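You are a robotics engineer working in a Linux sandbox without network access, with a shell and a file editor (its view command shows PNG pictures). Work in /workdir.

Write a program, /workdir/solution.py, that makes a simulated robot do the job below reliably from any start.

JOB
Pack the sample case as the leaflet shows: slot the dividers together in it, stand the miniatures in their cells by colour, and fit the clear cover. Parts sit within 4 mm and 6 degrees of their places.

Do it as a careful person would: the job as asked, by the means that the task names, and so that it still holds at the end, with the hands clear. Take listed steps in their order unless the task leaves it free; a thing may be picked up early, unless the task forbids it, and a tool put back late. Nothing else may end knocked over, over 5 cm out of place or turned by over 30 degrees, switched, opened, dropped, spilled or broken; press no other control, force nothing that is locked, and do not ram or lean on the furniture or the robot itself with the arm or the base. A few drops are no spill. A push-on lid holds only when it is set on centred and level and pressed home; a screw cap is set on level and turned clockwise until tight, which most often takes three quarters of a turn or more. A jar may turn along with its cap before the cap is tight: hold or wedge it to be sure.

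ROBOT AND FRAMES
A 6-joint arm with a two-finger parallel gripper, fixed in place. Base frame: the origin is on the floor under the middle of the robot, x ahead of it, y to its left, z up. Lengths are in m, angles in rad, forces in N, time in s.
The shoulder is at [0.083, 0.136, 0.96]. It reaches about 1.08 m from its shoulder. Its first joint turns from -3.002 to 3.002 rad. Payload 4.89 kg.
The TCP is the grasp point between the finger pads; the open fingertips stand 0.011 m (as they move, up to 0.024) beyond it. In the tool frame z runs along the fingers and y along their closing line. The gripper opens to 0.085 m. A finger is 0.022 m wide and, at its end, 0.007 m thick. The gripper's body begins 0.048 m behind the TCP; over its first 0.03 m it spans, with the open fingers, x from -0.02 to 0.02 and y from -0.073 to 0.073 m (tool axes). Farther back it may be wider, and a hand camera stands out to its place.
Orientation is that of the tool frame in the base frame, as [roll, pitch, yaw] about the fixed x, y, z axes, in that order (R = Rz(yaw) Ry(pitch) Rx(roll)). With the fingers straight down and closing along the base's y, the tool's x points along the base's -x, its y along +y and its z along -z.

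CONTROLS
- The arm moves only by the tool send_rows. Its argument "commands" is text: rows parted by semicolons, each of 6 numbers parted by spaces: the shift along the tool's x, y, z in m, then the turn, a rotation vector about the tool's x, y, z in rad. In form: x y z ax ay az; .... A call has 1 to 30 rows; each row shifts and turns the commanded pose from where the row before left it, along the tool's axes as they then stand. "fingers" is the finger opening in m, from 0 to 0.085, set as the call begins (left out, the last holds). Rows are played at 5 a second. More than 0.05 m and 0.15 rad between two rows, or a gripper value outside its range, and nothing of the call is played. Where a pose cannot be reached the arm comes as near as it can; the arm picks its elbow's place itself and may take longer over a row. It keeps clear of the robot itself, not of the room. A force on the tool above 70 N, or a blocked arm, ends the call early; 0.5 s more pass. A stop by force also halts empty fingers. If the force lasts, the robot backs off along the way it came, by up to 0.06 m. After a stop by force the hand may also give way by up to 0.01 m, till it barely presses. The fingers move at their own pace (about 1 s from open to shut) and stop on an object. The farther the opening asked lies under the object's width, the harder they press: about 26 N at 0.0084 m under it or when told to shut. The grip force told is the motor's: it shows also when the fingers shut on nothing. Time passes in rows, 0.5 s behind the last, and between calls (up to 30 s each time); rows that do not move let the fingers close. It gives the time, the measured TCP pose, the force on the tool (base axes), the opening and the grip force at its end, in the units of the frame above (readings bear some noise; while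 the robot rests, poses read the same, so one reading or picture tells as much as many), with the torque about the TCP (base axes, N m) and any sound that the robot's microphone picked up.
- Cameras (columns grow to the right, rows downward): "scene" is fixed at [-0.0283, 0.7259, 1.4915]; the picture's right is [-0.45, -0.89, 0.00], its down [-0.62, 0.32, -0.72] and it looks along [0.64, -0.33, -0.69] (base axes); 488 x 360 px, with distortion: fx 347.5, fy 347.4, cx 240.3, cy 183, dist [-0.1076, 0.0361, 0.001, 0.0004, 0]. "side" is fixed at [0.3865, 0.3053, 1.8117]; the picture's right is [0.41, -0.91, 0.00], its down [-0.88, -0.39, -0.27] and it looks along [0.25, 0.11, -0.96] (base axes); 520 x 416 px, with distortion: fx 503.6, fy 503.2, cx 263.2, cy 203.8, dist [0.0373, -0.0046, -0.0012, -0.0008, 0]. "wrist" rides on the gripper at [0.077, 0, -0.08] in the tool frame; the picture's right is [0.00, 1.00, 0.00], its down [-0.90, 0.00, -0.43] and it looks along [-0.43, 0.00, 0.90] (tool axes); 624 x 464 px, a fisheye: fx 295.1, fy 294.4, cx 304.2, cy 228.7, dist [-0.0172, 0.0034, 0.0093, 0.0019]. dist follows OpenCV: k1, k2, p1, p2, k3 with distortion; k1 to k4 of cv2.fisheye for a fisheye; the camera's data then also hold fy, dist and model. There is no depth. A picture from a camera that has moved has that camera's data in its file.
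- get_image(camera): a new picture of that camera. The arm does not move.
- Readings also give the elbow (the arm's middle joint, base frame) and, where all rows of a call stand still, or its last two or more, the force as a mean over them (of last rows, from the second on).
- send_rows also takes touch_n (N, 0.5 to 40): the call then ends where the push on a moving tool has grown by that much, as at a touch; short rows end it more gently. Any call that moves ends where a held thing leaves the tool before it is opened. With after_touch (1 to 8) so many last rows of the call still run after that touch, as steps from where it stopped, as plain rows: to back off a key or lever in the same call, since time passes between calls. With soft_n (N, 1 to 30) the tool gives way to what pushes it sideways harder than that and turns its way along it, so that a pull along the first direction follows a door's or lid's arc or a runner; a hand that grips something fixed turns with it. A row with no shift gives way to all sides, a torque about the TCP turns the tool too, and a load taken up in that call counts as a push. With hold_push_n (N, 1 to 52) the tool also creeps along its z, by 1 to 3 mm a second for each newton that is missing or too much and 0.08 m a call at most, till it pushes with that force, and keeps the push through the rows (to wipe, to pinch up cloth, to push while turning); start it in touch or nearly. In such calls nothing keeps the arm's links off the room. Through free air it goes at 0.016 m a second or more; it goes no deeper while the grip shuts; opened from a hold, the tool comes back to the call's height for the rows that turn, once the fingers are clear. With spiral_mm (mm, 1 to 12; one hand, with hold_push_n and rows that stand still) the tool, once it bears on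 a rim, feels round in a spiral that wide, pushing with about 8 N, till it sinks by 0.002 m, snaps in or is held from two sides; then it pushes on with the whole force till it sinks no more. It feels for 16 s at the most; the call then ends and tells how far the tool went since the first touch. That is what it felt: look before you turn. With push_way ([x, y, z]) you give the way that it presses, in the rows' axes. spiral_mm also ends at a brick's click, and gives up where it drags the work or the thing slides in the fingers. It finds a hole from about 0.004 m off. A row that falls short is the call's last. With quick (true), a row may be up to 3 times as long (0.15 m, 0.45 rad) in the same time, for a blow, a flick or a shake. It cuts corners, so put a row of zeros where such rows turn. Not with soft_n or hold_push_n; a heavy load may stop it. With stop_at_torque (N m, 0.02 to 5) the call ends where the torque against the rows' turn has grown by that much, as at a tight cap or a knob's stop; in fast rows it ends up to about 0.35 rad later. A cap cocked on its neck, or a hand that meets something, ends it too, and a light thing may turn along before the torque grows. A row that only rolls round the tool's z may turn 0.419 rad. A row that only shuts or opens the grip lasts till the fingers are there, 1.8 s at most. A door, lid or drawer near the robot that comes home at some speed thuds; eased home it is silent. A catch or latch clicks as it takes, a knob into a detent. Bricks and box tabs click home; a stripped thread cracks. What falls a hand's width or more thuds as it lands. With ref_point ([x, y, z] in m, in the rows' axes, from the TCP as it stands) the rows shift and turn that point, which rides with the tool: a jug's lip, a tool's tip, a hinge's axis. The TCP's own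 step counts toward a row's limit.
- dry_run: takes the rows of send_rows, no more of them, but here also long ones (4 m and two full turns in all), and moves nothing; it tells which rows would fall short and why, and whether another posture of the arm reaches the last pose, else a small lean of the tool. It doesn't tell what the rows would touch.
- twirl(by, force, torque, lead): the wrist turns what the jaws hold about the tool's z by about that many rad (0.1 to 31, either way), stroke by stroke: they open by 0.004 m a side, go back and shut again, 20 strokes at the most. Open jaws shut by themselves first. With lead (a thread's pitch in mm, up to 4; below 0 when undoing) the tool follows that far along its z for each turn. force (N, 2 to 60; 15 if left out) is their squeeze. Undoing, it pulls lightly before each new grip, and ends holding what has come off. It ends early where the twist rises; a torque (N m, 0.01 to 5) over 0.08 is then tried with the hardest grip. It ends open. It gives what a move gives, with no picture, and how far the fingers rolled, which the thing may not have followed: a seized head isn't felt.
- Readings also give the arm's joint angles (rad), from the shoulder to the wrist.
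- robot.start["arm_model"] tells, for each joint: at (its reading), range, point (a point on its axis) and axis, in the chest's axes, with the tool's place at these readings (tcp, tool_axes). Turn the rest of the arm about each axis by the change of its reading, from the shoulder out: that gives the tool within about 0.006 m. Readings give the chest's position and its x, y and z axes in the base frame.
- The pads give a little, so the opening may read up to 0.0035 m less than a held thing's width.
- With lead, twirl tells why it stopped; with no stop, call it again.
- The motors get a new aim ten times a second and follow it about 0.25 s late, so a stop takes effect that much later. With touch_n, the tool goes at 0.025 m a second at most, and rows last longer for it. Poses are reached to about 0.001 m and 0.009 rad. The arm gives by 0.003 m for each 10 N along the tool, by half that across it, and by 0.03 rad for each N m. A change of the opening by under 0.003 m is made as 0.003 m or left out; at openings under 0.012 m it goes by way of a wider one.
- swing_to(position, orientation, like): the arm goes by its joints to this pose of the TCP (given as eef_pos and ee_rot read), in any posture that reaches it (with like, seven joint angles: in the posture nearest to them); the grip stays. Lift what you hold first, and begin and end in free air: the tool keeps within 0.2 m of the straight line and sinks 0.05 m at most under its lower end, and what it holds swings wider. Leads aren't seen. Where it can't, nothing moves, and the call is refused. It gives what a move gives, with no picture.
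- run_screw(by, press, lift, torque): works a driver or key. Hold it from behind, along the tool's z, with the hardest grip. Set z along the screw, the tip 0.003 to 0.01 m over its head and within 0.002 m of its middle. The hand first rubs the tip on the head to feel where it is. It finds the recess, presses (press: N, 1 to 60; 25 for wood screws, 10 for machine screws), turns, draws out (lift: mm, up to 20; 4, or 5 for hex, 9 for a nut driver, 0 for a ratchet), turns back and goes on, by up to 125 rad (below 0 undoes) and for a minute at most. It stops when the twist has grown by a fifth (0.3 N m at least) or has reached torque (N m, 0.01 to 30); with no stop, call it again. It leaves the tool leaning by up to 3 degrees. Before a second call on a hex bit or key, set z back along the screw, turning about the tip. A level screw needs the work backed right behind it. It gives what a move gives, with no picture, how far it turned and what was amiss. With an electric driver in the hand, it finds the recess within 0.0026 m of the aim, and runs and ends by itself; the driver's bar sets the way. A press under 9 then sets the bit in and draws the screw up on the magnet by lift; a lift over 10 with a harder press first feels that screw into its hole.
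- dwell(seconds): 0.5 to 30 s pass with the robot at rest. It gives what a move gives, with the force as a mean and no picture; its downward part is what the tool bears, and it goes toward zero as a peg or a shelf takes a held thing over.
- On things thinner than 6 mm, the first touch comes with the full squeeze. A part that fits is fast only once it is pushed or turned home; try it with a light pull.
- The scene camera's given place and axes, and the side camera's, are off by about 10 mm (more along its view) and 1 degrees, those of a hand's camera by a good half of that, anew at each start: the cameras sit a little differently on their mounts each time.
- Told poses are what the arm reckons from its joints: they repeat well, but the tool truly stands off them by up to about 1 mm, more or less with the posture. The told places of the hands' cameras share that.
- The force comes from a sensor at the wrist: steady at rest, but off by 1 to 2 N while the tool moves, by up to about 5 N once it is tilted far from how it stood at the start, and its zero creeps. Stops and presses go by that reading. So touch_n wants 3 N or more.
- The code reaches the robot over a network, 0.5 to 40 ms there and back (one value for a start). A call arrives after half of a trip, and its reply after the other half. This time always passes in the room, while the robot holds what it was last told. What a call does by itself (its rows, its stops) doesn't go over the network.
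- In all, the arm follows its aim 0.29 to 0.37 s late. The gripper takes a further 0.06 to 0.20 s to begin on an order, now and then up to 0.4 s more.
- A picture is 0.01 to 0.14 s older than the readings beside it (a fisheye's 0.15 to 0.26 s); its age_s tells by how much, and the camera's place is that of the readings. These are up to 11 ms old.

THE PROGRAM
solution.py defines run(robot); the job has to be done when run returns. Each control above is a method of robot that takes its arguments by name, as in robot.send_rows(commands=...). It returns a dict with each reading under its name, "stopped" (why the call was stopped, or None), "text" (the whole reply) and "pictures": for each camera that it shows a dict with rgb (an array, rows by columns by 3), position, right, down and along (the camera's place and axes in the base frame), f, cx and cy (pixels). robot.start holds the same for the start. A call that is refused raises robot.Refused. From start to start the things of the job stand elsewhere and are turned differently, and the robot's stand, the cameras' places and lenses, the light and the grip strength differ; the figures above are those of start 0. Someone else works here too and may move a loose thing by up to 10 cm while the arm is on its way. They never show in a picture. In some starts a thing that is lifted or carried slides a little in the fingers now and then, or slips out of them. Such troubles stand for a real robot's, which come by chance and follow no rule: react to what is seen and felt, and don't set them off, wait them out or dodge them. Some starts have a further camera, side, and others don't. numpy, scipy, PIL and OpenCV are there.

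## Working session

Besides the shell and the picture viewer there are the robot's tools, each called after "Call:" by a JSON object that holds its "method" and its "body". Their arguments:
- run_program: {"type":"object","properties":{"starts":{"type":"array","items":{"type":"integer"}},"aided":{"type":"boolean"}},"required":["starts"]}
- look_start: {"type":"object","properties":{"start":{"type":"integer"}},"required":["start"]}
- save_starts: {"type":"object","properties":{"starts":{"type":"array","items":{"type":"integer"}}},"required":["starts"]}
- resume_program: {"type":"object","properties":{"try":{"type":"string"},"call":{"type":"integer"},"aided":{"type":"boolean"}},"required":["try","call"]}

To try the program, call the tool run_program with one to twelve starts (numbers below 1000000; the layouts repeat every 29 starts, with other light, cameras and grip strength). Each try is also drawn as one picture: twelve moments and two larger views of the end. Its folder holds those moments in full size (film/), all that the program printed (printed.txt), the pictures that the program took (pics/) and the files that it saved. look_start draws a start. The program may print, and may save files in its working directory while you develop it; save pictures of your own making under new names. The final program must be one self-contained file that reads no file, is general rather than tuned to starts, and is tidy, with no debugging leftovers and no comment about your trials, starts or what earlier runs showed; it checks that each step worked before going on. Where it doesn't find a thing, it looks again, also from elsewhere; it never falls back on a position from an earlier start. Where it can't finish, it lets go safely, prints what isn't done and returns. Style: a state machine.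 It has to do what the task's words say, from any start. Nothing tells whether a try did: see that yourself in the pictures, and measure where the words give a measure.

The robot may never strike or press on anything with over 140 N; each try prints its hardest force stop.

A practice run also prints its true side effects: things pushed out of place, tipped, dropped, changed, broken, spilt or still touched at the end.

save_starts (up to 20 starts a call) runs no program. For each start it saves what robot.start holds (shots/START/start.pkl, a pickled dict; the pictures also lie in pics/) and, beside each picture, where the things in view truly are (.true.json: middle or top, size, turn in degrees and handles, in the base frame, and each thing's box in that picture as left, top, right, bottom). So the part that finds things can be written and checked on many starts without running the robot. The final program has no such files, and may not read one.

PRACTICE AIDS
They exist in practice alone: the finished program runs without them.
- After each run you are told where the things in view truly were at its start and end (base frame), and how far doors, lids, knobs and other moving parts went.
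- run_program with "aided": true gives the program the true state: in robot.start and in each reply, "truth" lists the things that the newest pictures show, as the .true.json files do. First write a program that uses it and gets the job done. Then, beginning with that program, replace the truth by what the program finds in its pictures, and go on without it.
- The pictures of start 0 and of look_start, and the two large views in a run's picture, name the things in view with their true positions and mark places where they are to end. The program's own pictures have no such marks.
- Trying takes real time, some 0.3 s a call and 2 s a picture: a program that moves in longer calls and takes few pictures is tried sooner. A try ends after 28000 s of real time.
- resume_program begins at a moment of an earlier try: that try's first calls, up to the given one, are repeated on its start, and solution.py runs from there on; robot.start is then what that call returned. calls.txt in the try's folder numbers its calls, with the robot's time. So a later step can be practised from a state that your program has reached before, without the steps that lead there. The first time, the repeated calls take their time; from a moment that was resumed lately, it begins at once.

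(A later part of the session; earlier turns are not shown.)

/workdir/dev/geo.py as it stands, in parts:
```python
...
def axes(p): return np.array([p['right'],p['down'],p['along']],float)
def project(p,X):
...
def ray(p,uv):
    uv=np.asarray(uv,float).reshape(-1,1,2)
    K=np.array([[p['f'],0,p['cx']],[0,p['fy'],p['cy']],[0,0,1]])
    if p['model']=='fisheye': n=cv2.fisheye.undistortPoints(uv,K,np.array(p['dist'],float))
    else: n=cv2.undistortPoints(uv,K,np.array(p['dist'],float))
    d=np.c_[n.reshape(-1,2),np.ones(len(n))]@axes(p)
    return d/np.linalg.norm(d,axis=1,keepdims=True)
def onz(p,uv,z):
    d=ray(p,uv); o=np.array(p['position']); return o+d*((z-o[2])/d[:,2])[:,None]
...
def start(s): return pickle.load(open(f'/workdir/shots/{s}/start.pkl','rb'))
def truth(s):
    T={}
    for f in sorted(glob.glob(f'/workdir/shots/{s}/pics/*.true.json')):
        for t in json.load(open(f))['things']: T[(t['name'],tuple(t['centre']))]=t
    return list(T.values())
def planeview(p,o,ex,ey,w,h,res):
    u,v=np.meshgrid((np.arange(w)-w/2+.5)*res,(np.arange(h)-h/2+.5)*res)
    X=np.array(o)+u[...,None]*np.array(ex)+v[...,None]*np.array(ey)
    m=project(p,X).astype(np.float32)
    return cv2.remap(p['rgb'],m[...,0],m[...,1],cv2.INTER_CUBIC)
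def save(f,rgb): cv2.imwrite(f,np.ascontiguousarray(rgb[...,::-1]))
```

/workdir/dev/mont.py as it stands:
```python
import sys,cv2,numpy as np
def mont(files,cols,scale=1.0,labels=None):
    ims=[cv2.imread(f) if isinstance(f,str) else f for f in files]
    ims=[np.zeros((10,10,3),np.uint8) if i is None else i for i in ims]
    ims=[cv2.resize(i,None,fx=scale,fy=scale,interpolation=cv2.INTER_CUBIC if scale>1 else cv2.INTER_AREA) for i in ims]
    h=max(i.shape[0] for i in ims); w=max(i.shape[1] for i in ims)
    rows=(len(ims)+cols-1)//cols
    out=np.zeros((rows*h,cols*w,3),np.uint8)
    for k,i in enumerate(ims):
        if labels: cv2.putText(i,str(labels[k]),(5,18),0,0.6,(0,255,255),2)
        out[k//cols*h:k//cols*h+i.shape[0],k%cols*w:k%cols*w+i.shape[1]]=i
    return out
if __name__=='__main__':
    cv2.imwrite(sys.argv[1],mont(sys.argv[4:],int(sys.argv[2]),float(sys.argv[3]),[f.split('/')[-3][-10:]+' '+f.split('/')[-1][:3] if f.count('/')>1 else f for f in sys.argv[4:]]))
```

View /workdir/tmp/a.png

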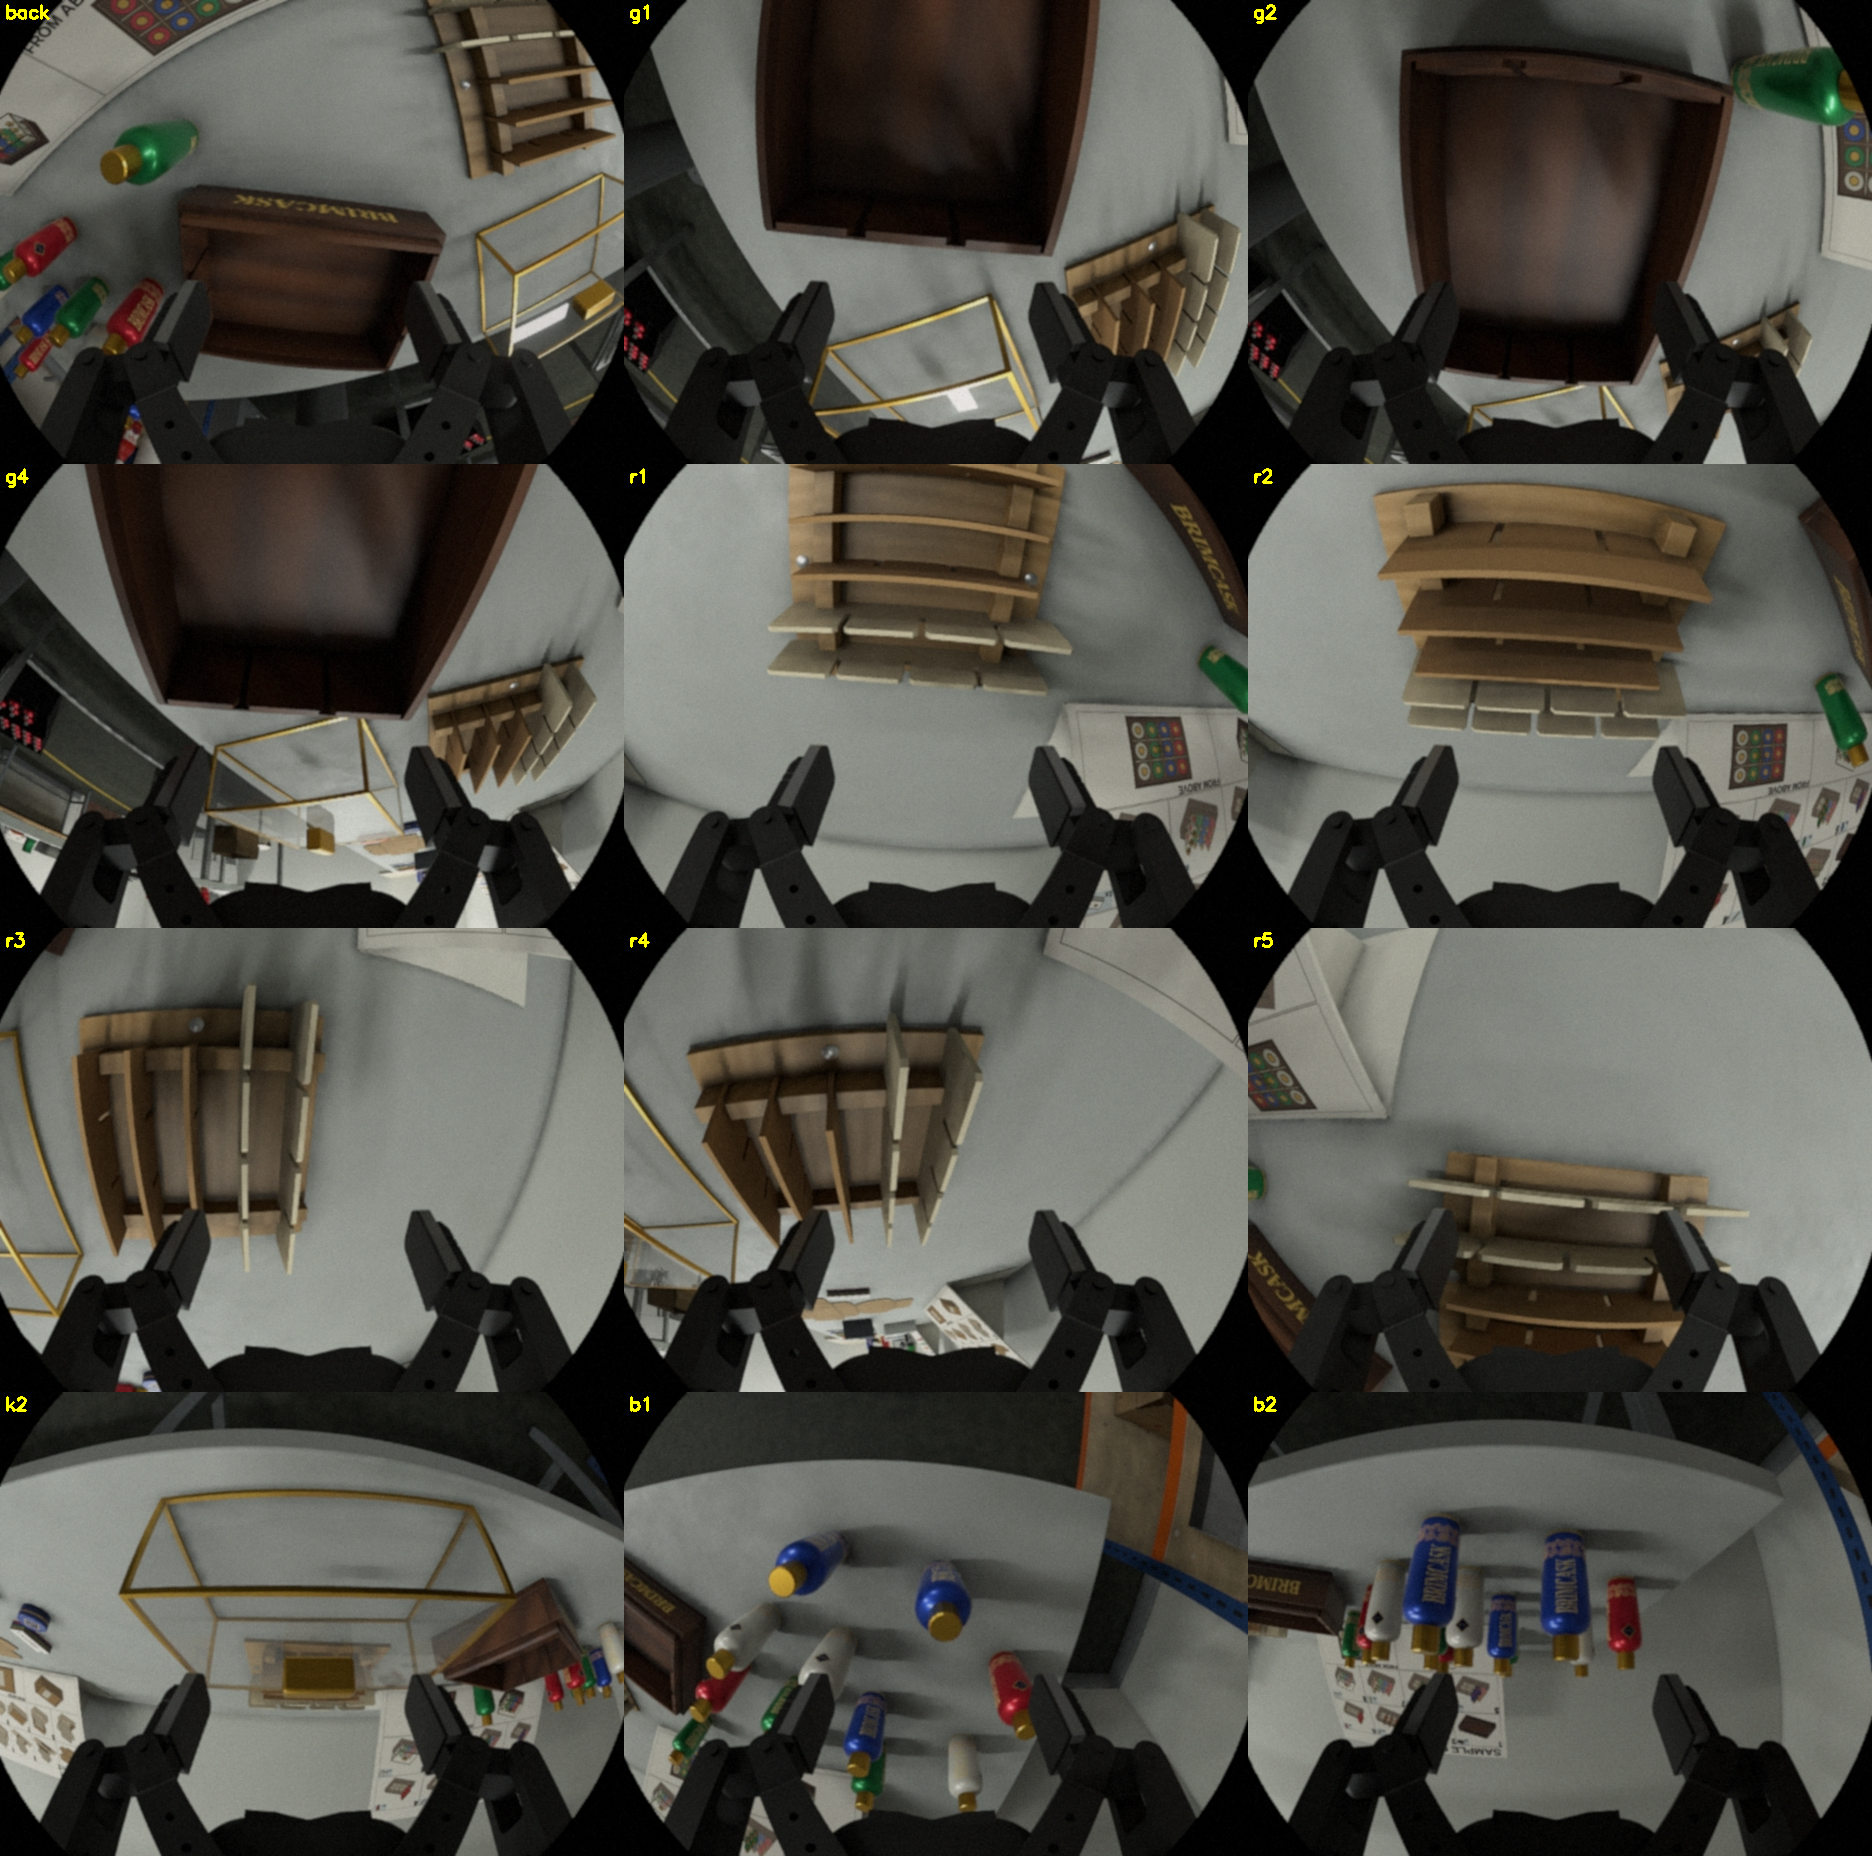

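```bash
cd /workdir/dev; cat > fit0.py <<'E'
from geo import *
from scipy.spatial.transform import Rotation as Rot
from scipy.optimize import least_squares
from scipy.ndimage import map_coordinates, gaussian_filter1d
import itertools
LOG=pickle.load(open('../runs/005_start0/log.pkl','rb'))
L={n:r['pictures']['wrist'] for n,r,_ in LOG}
def corr(p,m):
    A=axes(p); U,_,Vt=np.linalg.svd(A); A=U@Vt
    q=dict(p); q['position']=np.array(p['position'])+A.T@m[3:6]; B=Rot.from_rotvec(m[:3]).as_matrix().T@A
    q['right'],q['down'],q['along']=B; return q
def frame(x,y,a,z=0.74):
    return Rot.from_rotvec([0,0,a]).as_matrix(),np.array([x,y,z])
def hit(o,d,boxes):
    t=np.full(len(d),np.inf)
    for lo,hi in boxes:
        a=(np.array(lo)-o)/d; b=(np.array(hi)-o)/d
        n=np.minimum(a,b).max(1); f=np.maximum(a,b).min(1)
        t=np.where((n<f)&(n>0),np.minimum(t,n),t)
    return t
def box_pts(lo,hi,N):
    P=[];D=[]
    lo=np.array(lo);hi=np.array(hi)
    for ax in range(3):
        o=[i for i in range(3) if i!=ax]
        for s in itertools.product((0,1),repeat=2):
            n=N[ax]; p=np.zeros((n,3)); p[:,ax]=lo[ax]+(hi[ax]-lo[ax])*(np.arange(n)+1)/(n+1)
            for i,k in zip(o,s): p[:,i]=hi[i] if k else lo[i]
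            P.append(p); D.append(np.tile(np.eye(3)[ax],(n,1)))
    return np.vstack(P),np.vstack(D)
def cboxes(g): return [([-g[0]/2,-g[1]/2,0],[g[0]/2,g[1]/2,g[2]]),([-g[3]/2,-g[4]/2,0.03],[g[3]/2,g[4]/2,g[5]])]
def cpts(g):
    b=cboxes(g); a=box_pts(*b[0],(40,30,8)); c=box_pts(*b[1],(40,30,0)); return np.vstack([a[0],c[0]]),np.vstack([a[1],c[1]])
fm=np.zeros((464,624),np.uint8); cv2.fillPoly(fm,[np.array([[20,464],[70,335],[150,325],[185,272],[220,275],[215,410],[400,410],[400,275],[440,275],[470,330],[550,335],[600,464]])],1)
yy,xx=np.mgrid[:464,:624]; fm|=(np.hypot(xx-304,yy-229)>305)|(yy<8)|(xx<8)|(xx>615)
def measure(p,x,rng):
    q=corr(p,x[:6]); R,t=frame(*x[6:10]); P,D=cpts(x[10:16]); W=P@R.T+t
    uv=project(q,W); tg=project(q,W+1e-4*D@R.T)-uv; tg/=np.linalg.norm(tg,axis=1,keepdims=True); n=tg[:,::-1]*[1,-1]
    o=(q['position']-t)@R; B=cboxes(x[10:16])
    ins=(uv[:,0]>0)&(uv[:,0]<623)&(uv[:,1]>0)&(uv[:,1]<463); uvc=np.clip(uv,0,[623,463]); ins&=fm[uvc[:,1].astype(int),uvc[:,0].astype(int)]==0
    a=np.isfinite(hit(o,ray(q,uvc+0.2*n)@R,B)); b=np.isfinite(hit(o,ray(q,uvc-0.2*n)@R,B))
    ok=ins&(a!=b); n[a]*=-1
    s=np.arange(-rng,rng+.01,0.25); G=p['rgb'].astype(float).mean(2)
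    prof=0
    for k in (-1.5,-.5,.5,1.5):
        S=uv[:,None]+s[None,:,None]*n[:,None]+k*tg[:,None]; prof=prof+map_coordinates(G,[S[...,1],S[...,0]],order=1)/4
    g=gaussian_filter1d(prof,3,axis=1,order=1)*4; i=g[:,1:-1].argmax(1)+1; r=np.arange(len(i))
    d=s[i]+0.25*0.5*(g[r,i-1]-g[r,i+1])/(g[r,i-1]-2*g[r,i]+g[r,i+1]-1e-9); ok&=(g[r,i]>8)&(abs(d)<rng-0.5)
    return np.where(ok)[0],(uv+d[:,None]*n)[ok],n[ok]
if __name__=='__main__':
    names=['c19','c109','c-71','c-160','back','g1','g2','g4','t1','t2','t3']
    x=np.r_[np.zeros(6),0.655,0.373,np.radians(109),0.74,0.195,0.151,0.046,0.188,0.144,0.054,0]
    for rng,free in ((18,9),(10,9),(5,10),(3,17),(3,17),(3,17)):
        M=[measure(L[n],x,rng) for n in names]
        idx=[i for i in range(free) if i!=15]
        def res(z,split=False):
            y=x.copy(); y[idx]=z; R,t=frame(*y[6:10]); W=cpts(y[10:16])[0]@R.T+t
            r=[((project(corr(L[k],y[:6]),W[i])-uv)*n).sum(1)+y[16] for k,(i,uv,n) in zip(names,M)]
            return r if split else np.concatenate(r)
        x[idx]=least_squares(res,x[idx],loss='cauchy',f_scale=rng/10,x_scale=1e-3).x
        print(rng,(x*1e3).round(2),[round(np.median(abs(r)),2) for r in res(x[idx],True)])
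    np.save('cal0.npy',x)
    for n,r,_ in LOG:
        if n[0] in 'kb': print(n,[(t['name'],t['centre'],t['size'],t['yaw'],t['foot_top_z']) for t in r['truth'] if not any(k in t['name'] for k in ('mini','div','case'))])
E
python3 fit0.py
```

```text
18 [-6.68000e+00 -6.87000e+00 -3.14000e+00 -8.30000e-01  1.38000e+00
 -6.44000e+00  6.54810e+02  3.73550e+02  1.89595e+03  7.40000e+02
  1.95000e+02  1.51000e+02  4.60000e+01  1.88000e+02  1.44000e+02
  5.40000e+01  0.00000e+00] [np.float64(0.72), np.float64(1.14), np.float64(0.7), np.float64(0.79), np.float64(1.49), np.float64(0.53), np.float64(1.1), np.float64(1.79), np.float64(1.03), np.float64(1.79), np.float64(4.43)]
10 [-6.56000e+00 -8.02000e+00 -2.54000e+00 -5.70000e-01  1.56000e+00
 -6.04000e+00  6.55100e+02  3.73320e+02  1.89625e+03  7.40000e+02
  1.95000e+02  1.51000e+02  4.60000e+01  1.88000e+02  1.44000e+02
  5.40000e+01  0.00000e+00] [np.float64(0.45), np.float64(0.47), np.float64(0.64), np.float64(0.36), np.float64(1.54), np.float64(0.57), np.float64(1.25), np.float64(3.75), np.float64(0.81), np.float64(1.86), np.float64(3.9)]
5 [-4.39000e+00 -7.89000e+00 -8.38000e+00 -1.20000e-01  1.16000e+00
 -3.94000e+00  6.55210e+02  3.73160e+02  1.90087e+03  7.38370e+02
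  1.95000e+02  1.51000e+02  4.60000e+01  1.88000e+02  1.44000e+02
  5.40000e+01  0.00000e+00] [np.float64(0.34), np.float64(0.26), np.float64(0.35), np.float64(0.39), np.float64(0.91), np.float64(1.13), np.float64(1.63), np.float64(0.39), np.float64(0.75), np.float64(0.28), np.float64(0.47)]
3 [-5.08000e+00 -7.16000e+00 -4.96000e+00 -5.50000e-01  5.50000e-01
 -3.06000e+00  6.55280e+02  3.72980e+02  1.89874e+03  7.40190e+02
  1.94070e+02  1.50520e+02  4.49700e+01  1.84250e+02  1.39940e+02
  5.40000e+01 -2.53920e+02] [np.float64(0.35), np.float64(0.1), np.float64(0.08), np.float64(0.21), np.float64(0.13), np.float64(0.31), np.float64(0.17), np.float64(0.24), np.float64(0.3), np.float64(0.21), np.float64(0.44)]
3 [-5.95000e+00 -6.74000e+00 -3.27000e+00 -7.30000e-01  3.40000e-01
 -3.42000e+00  6.55290e+02  3.73000e+02  1.89709e+03  7.40850e+02
  1.94420e+02  1.50610e+02  4.40500e+01  1.83140e+02  1.39050e+02
  5.40000e+01 -1.21110e+02] [np.float64(0.16), np.float64(0.08), np.float64(0.09), np.float64(0.15), np.float64(0.23), np.float64(0.24), np.float64(0.13), np.float64(0.07), np.float64(0.35), np.float64(0.27), np.float64(0.34)]
3 [-5.85000e+00 -6.71000e+00 -3.16000e+00 -7.50000e-01  3.90000e-01
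 -3.44000e+00  6.55280e+02  3.73020e+02  1.89704e+03  7.41020e+02
  1.94280e+02  1.50440e+02  4.39500e+01  1.82610e+02  1.38750e+02
  5.40000e+01 -2.42700e+01] [np.float64(0.16), np.float64(0.09), np.float64(0.09), np.float64(0.15), np.float64(0.25), np.float64(0.19), np.float64(0.12), np.float64(0.06), np.float64(0.5), np.float64(0.27), np.float64(0.34)]
back []
k-135 []
k-45 []
k45 []
k2 []
b1 []
b2 []
```

```bash
cd /workdir/dev; cat > v1.py <<'E'
from fit0 import *
from mont import mont
x=np.load('cal0.npy'); C={n:corr(p,x[:6]) for n,p in L.items()}
R,t=frame(*x[6:10]); ex,ey,ez=R.T
def pv(n,o,a,b,w,h,res=0.0002,gain=1,gam=1,grid=0.01):
    im=planeview(C[n],o,a,b,int(w/res),int(h/res),res).astype(float)/255
    im=(np.clip(im*gain,0,1)**gam*255).astype(np.uint8)[...,::-1].copy(); H,W=im.shape[:2]
    for k in range(-20,21):
        u=int(round(W/2+k*grid/res-.5)); v=int(round(H/2+k*grid/res-.5))
        for yy in (0,H//2,H-8): cv2.line(im,(u,yy),(u,yy+(8 if k else 16)),(0,255,255),1)
        for xx in (0,W//2,W-8): cv2.line(im,(xx,v),(xx+(8 if k else 16),v),(0,255,255),1)
    return im
if __name__=='__main__':
    ims=[pv('g1',t+ez*0.054-ex*0.08,ey,-ex,0.17,0.05,gain=3,gam=.7),pv('g2',t+ez*0.054+ex*0.08,ey,-ex,0.17,0.05,gain=3,gam=.7),
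     pv('c109',t+ez*0.035+ex*0.0865,ey,-ez,0.17,0.07,gain=3,gam=.7),pv('g4',t+ez*0.035-ex*0.0865,ey,-ez,0.17,0.07,gain=5,gam=.7)]
    u=np.array([.7071,-.7071,0]); v=np.array([.7071,.7071,0])
    ims+=[pv('r2',[0.877,0.241,0.768],u,-ez,0.19,0.07,gain=1.3),pv('r1',[0.935,0.309,0.768],u,-ez,0.19,0.07,gain=1.3),
      pv('r4',np.array([0.919,0.283,0.76])-u*0.052,v,-ez,0.19,0.07,gain=1.3),pv('r3',np.array([0.919,0.283,0.764])-u*0.045,v,u,0.19,0.07,gain=1.3)]
    cv2.imwrite('../tmp/a.png',mont(ims,2))
E
python3 v1.py
```

```text
(no output)
```

View /workdir/tmp/a.png

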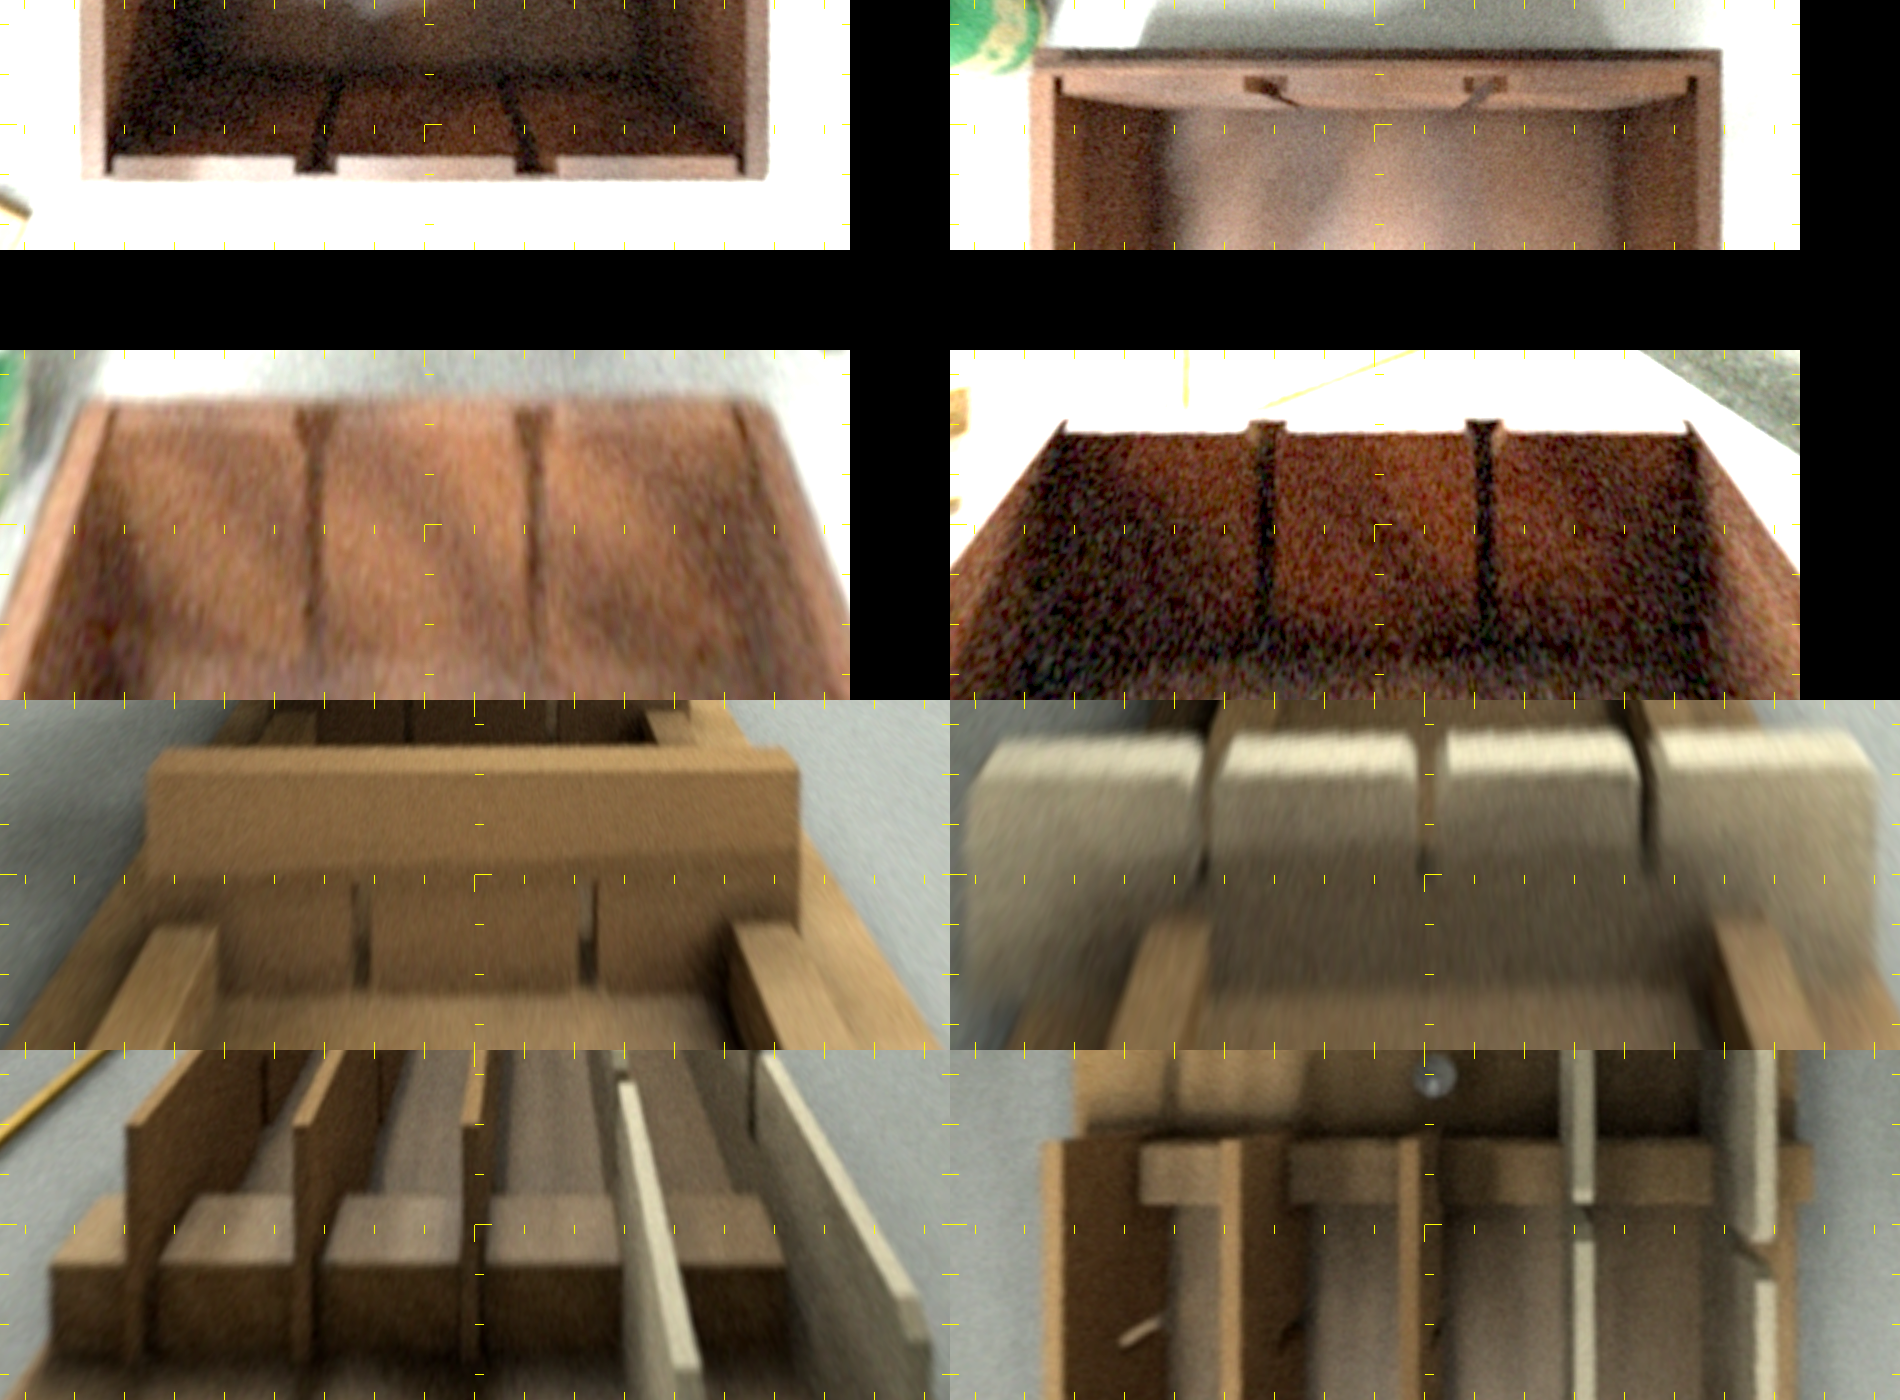

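```bash
cd /workdir/dev; cat > v2.py <<'E'
from v1 import *
k=C['k2']; 
B=onz(k,[(163,108),(473,115),(216,226),(411,226)],0.7425); print(B, np.linalg.norm(B[0]-B[1]),np.linalg.norm(B[0]-B[2]))
c=B.mean(0); a=B[0]-B[1]; a/=np.linalg.norm(a); b=np.cross([0,0,1],a); print(c,a,b); c[2]=0.74
b2=C['b2']; bc=np.array([0.326,0.58,0.79]); d=bc-b2['position']; d[2]=0; d/=np.linalg.norm(d); e=np.cross(d,[0,0,1])
ims=[pv('k2',c-b*0.0745+[0,0,0.04],a,-ez,0.22,0.11,res=0.00025,gain=1.5),pv('k45',c+[0,0,0.064],a,-b,0.22,0.17,res=0.00025,gain=1.3),
 pv('k2',c-b*0.007+[0,0,0.07],a,-ez,0.22,0.11,res=0.00025,gain=1.5),pv('b2',bc,e,-ez,0.22,0.13,res=0.00025,gain=1.5),
 ]
cv2.imwrite('../tmp/a.png',mont(ims,2))
E
python3 v2.py
```

```text
[[0.81276893 0.00606191 0.7425    ]
 [0.66529134 0.13112343 0.7425    ]
 [0.90768523 0.11809495 0.7425    ]
 [0.75790164 0.24151518 0.7425    ]] 0.19336499428571458 0.14683495265236887
[0.78591179 0.12419887 0.7425    ] [ 0.76269022 -0.64676397  0.        ] [ 0.64676397  0.76269022 -0.        ]
```

View /workdir/tmp/a.png

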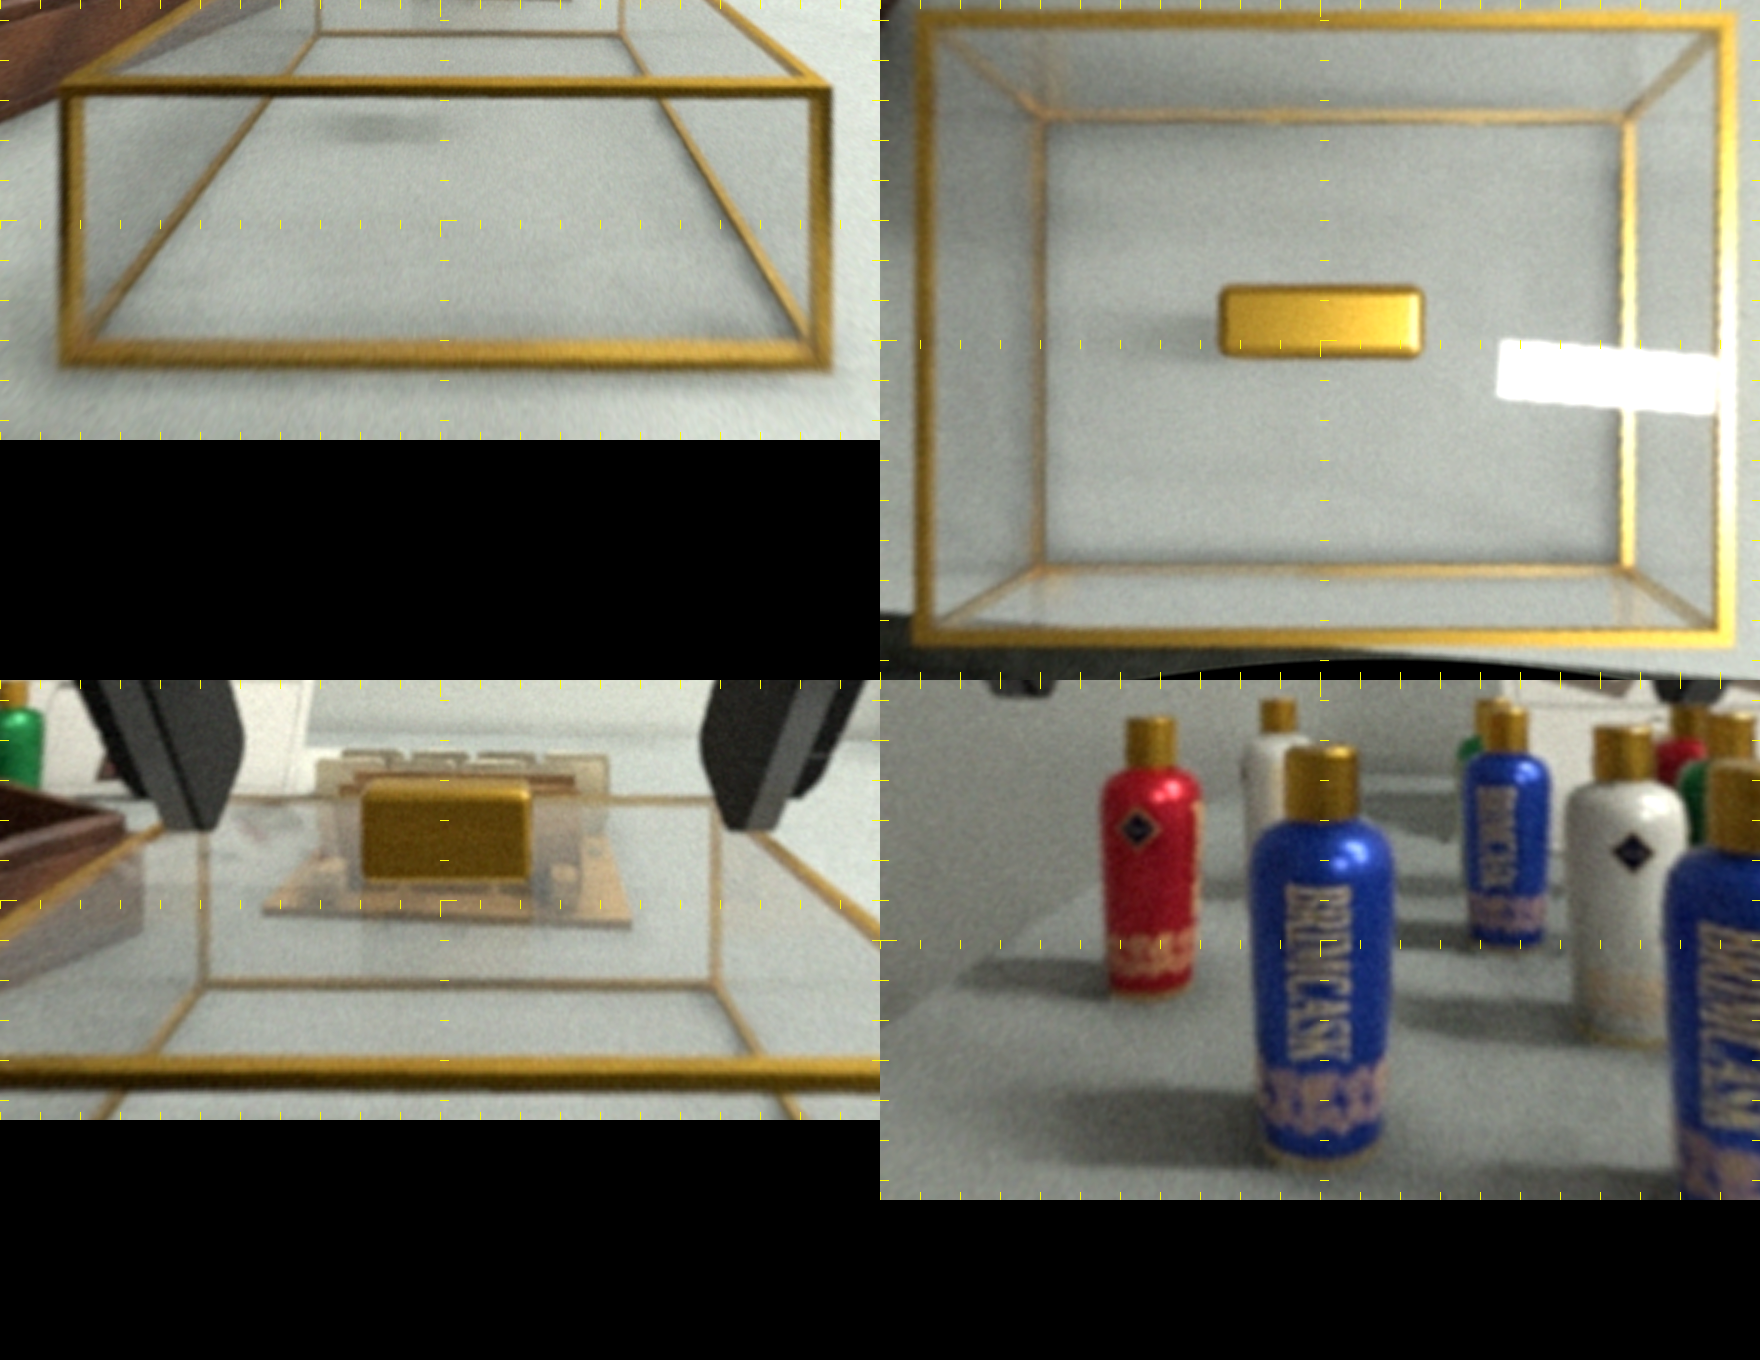

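```bash
cd /workdir/dev; df -h /workdir | tail -1; python3 - <<'E'
from geo import *
from mont import mont
out=[]
for s in range(40):
    st=start(s); p=st['pictures']['scene']; a=onz(p,[(p['cx'],p['cy'])],0.74)[0]; T=truth(s)
    P=np.array([t['centre'][:2] for t in T]); uv=np.array([[.7071,-.7071],[.7071,.7071]])
    d=(P-a[:2])@uv.T
    out.append(np.r_[a[:2],d.min(0),d.max(0),st['chest position'],p['position'],st['pictures']['side']['position']])
out=np.array(out); print(out.min(0).round(3)); print(out.max(0).round(3))
ims=[]
for s in (10,12,18,22,26,8):
    st=start(s); p=st['pictures']['scene']; w=st['pictures']['wrist']
    ims.append(np.ascontiguousarray((255*(planeview(p,w['position'],[1,0,0],[0,0,-1],500,440,0.0006)/255.)**0.55).astype(np.uint8)[...,::-1]))
    cv2.circle(ims[-1],(250,220),3,(0,0,255),-1)
cv2.imwrite('../tmp/a.png',mont(ims,3))
E
```

```text
/dev/vda        252G  1.6G   80G   2% /
[ 0.513  0.319 -0.488 -0.273  0.2    0.074 -0.    -0.     0.96  -0.361
 -0.491  1.401  0.097 -0.026  1.755]
[ 0.695  0.649 -0.27  -0.079  0.442  0.26   0.     0.     0.96   1.122
  0.763  2.281  0.854  0.649  2.143]
```

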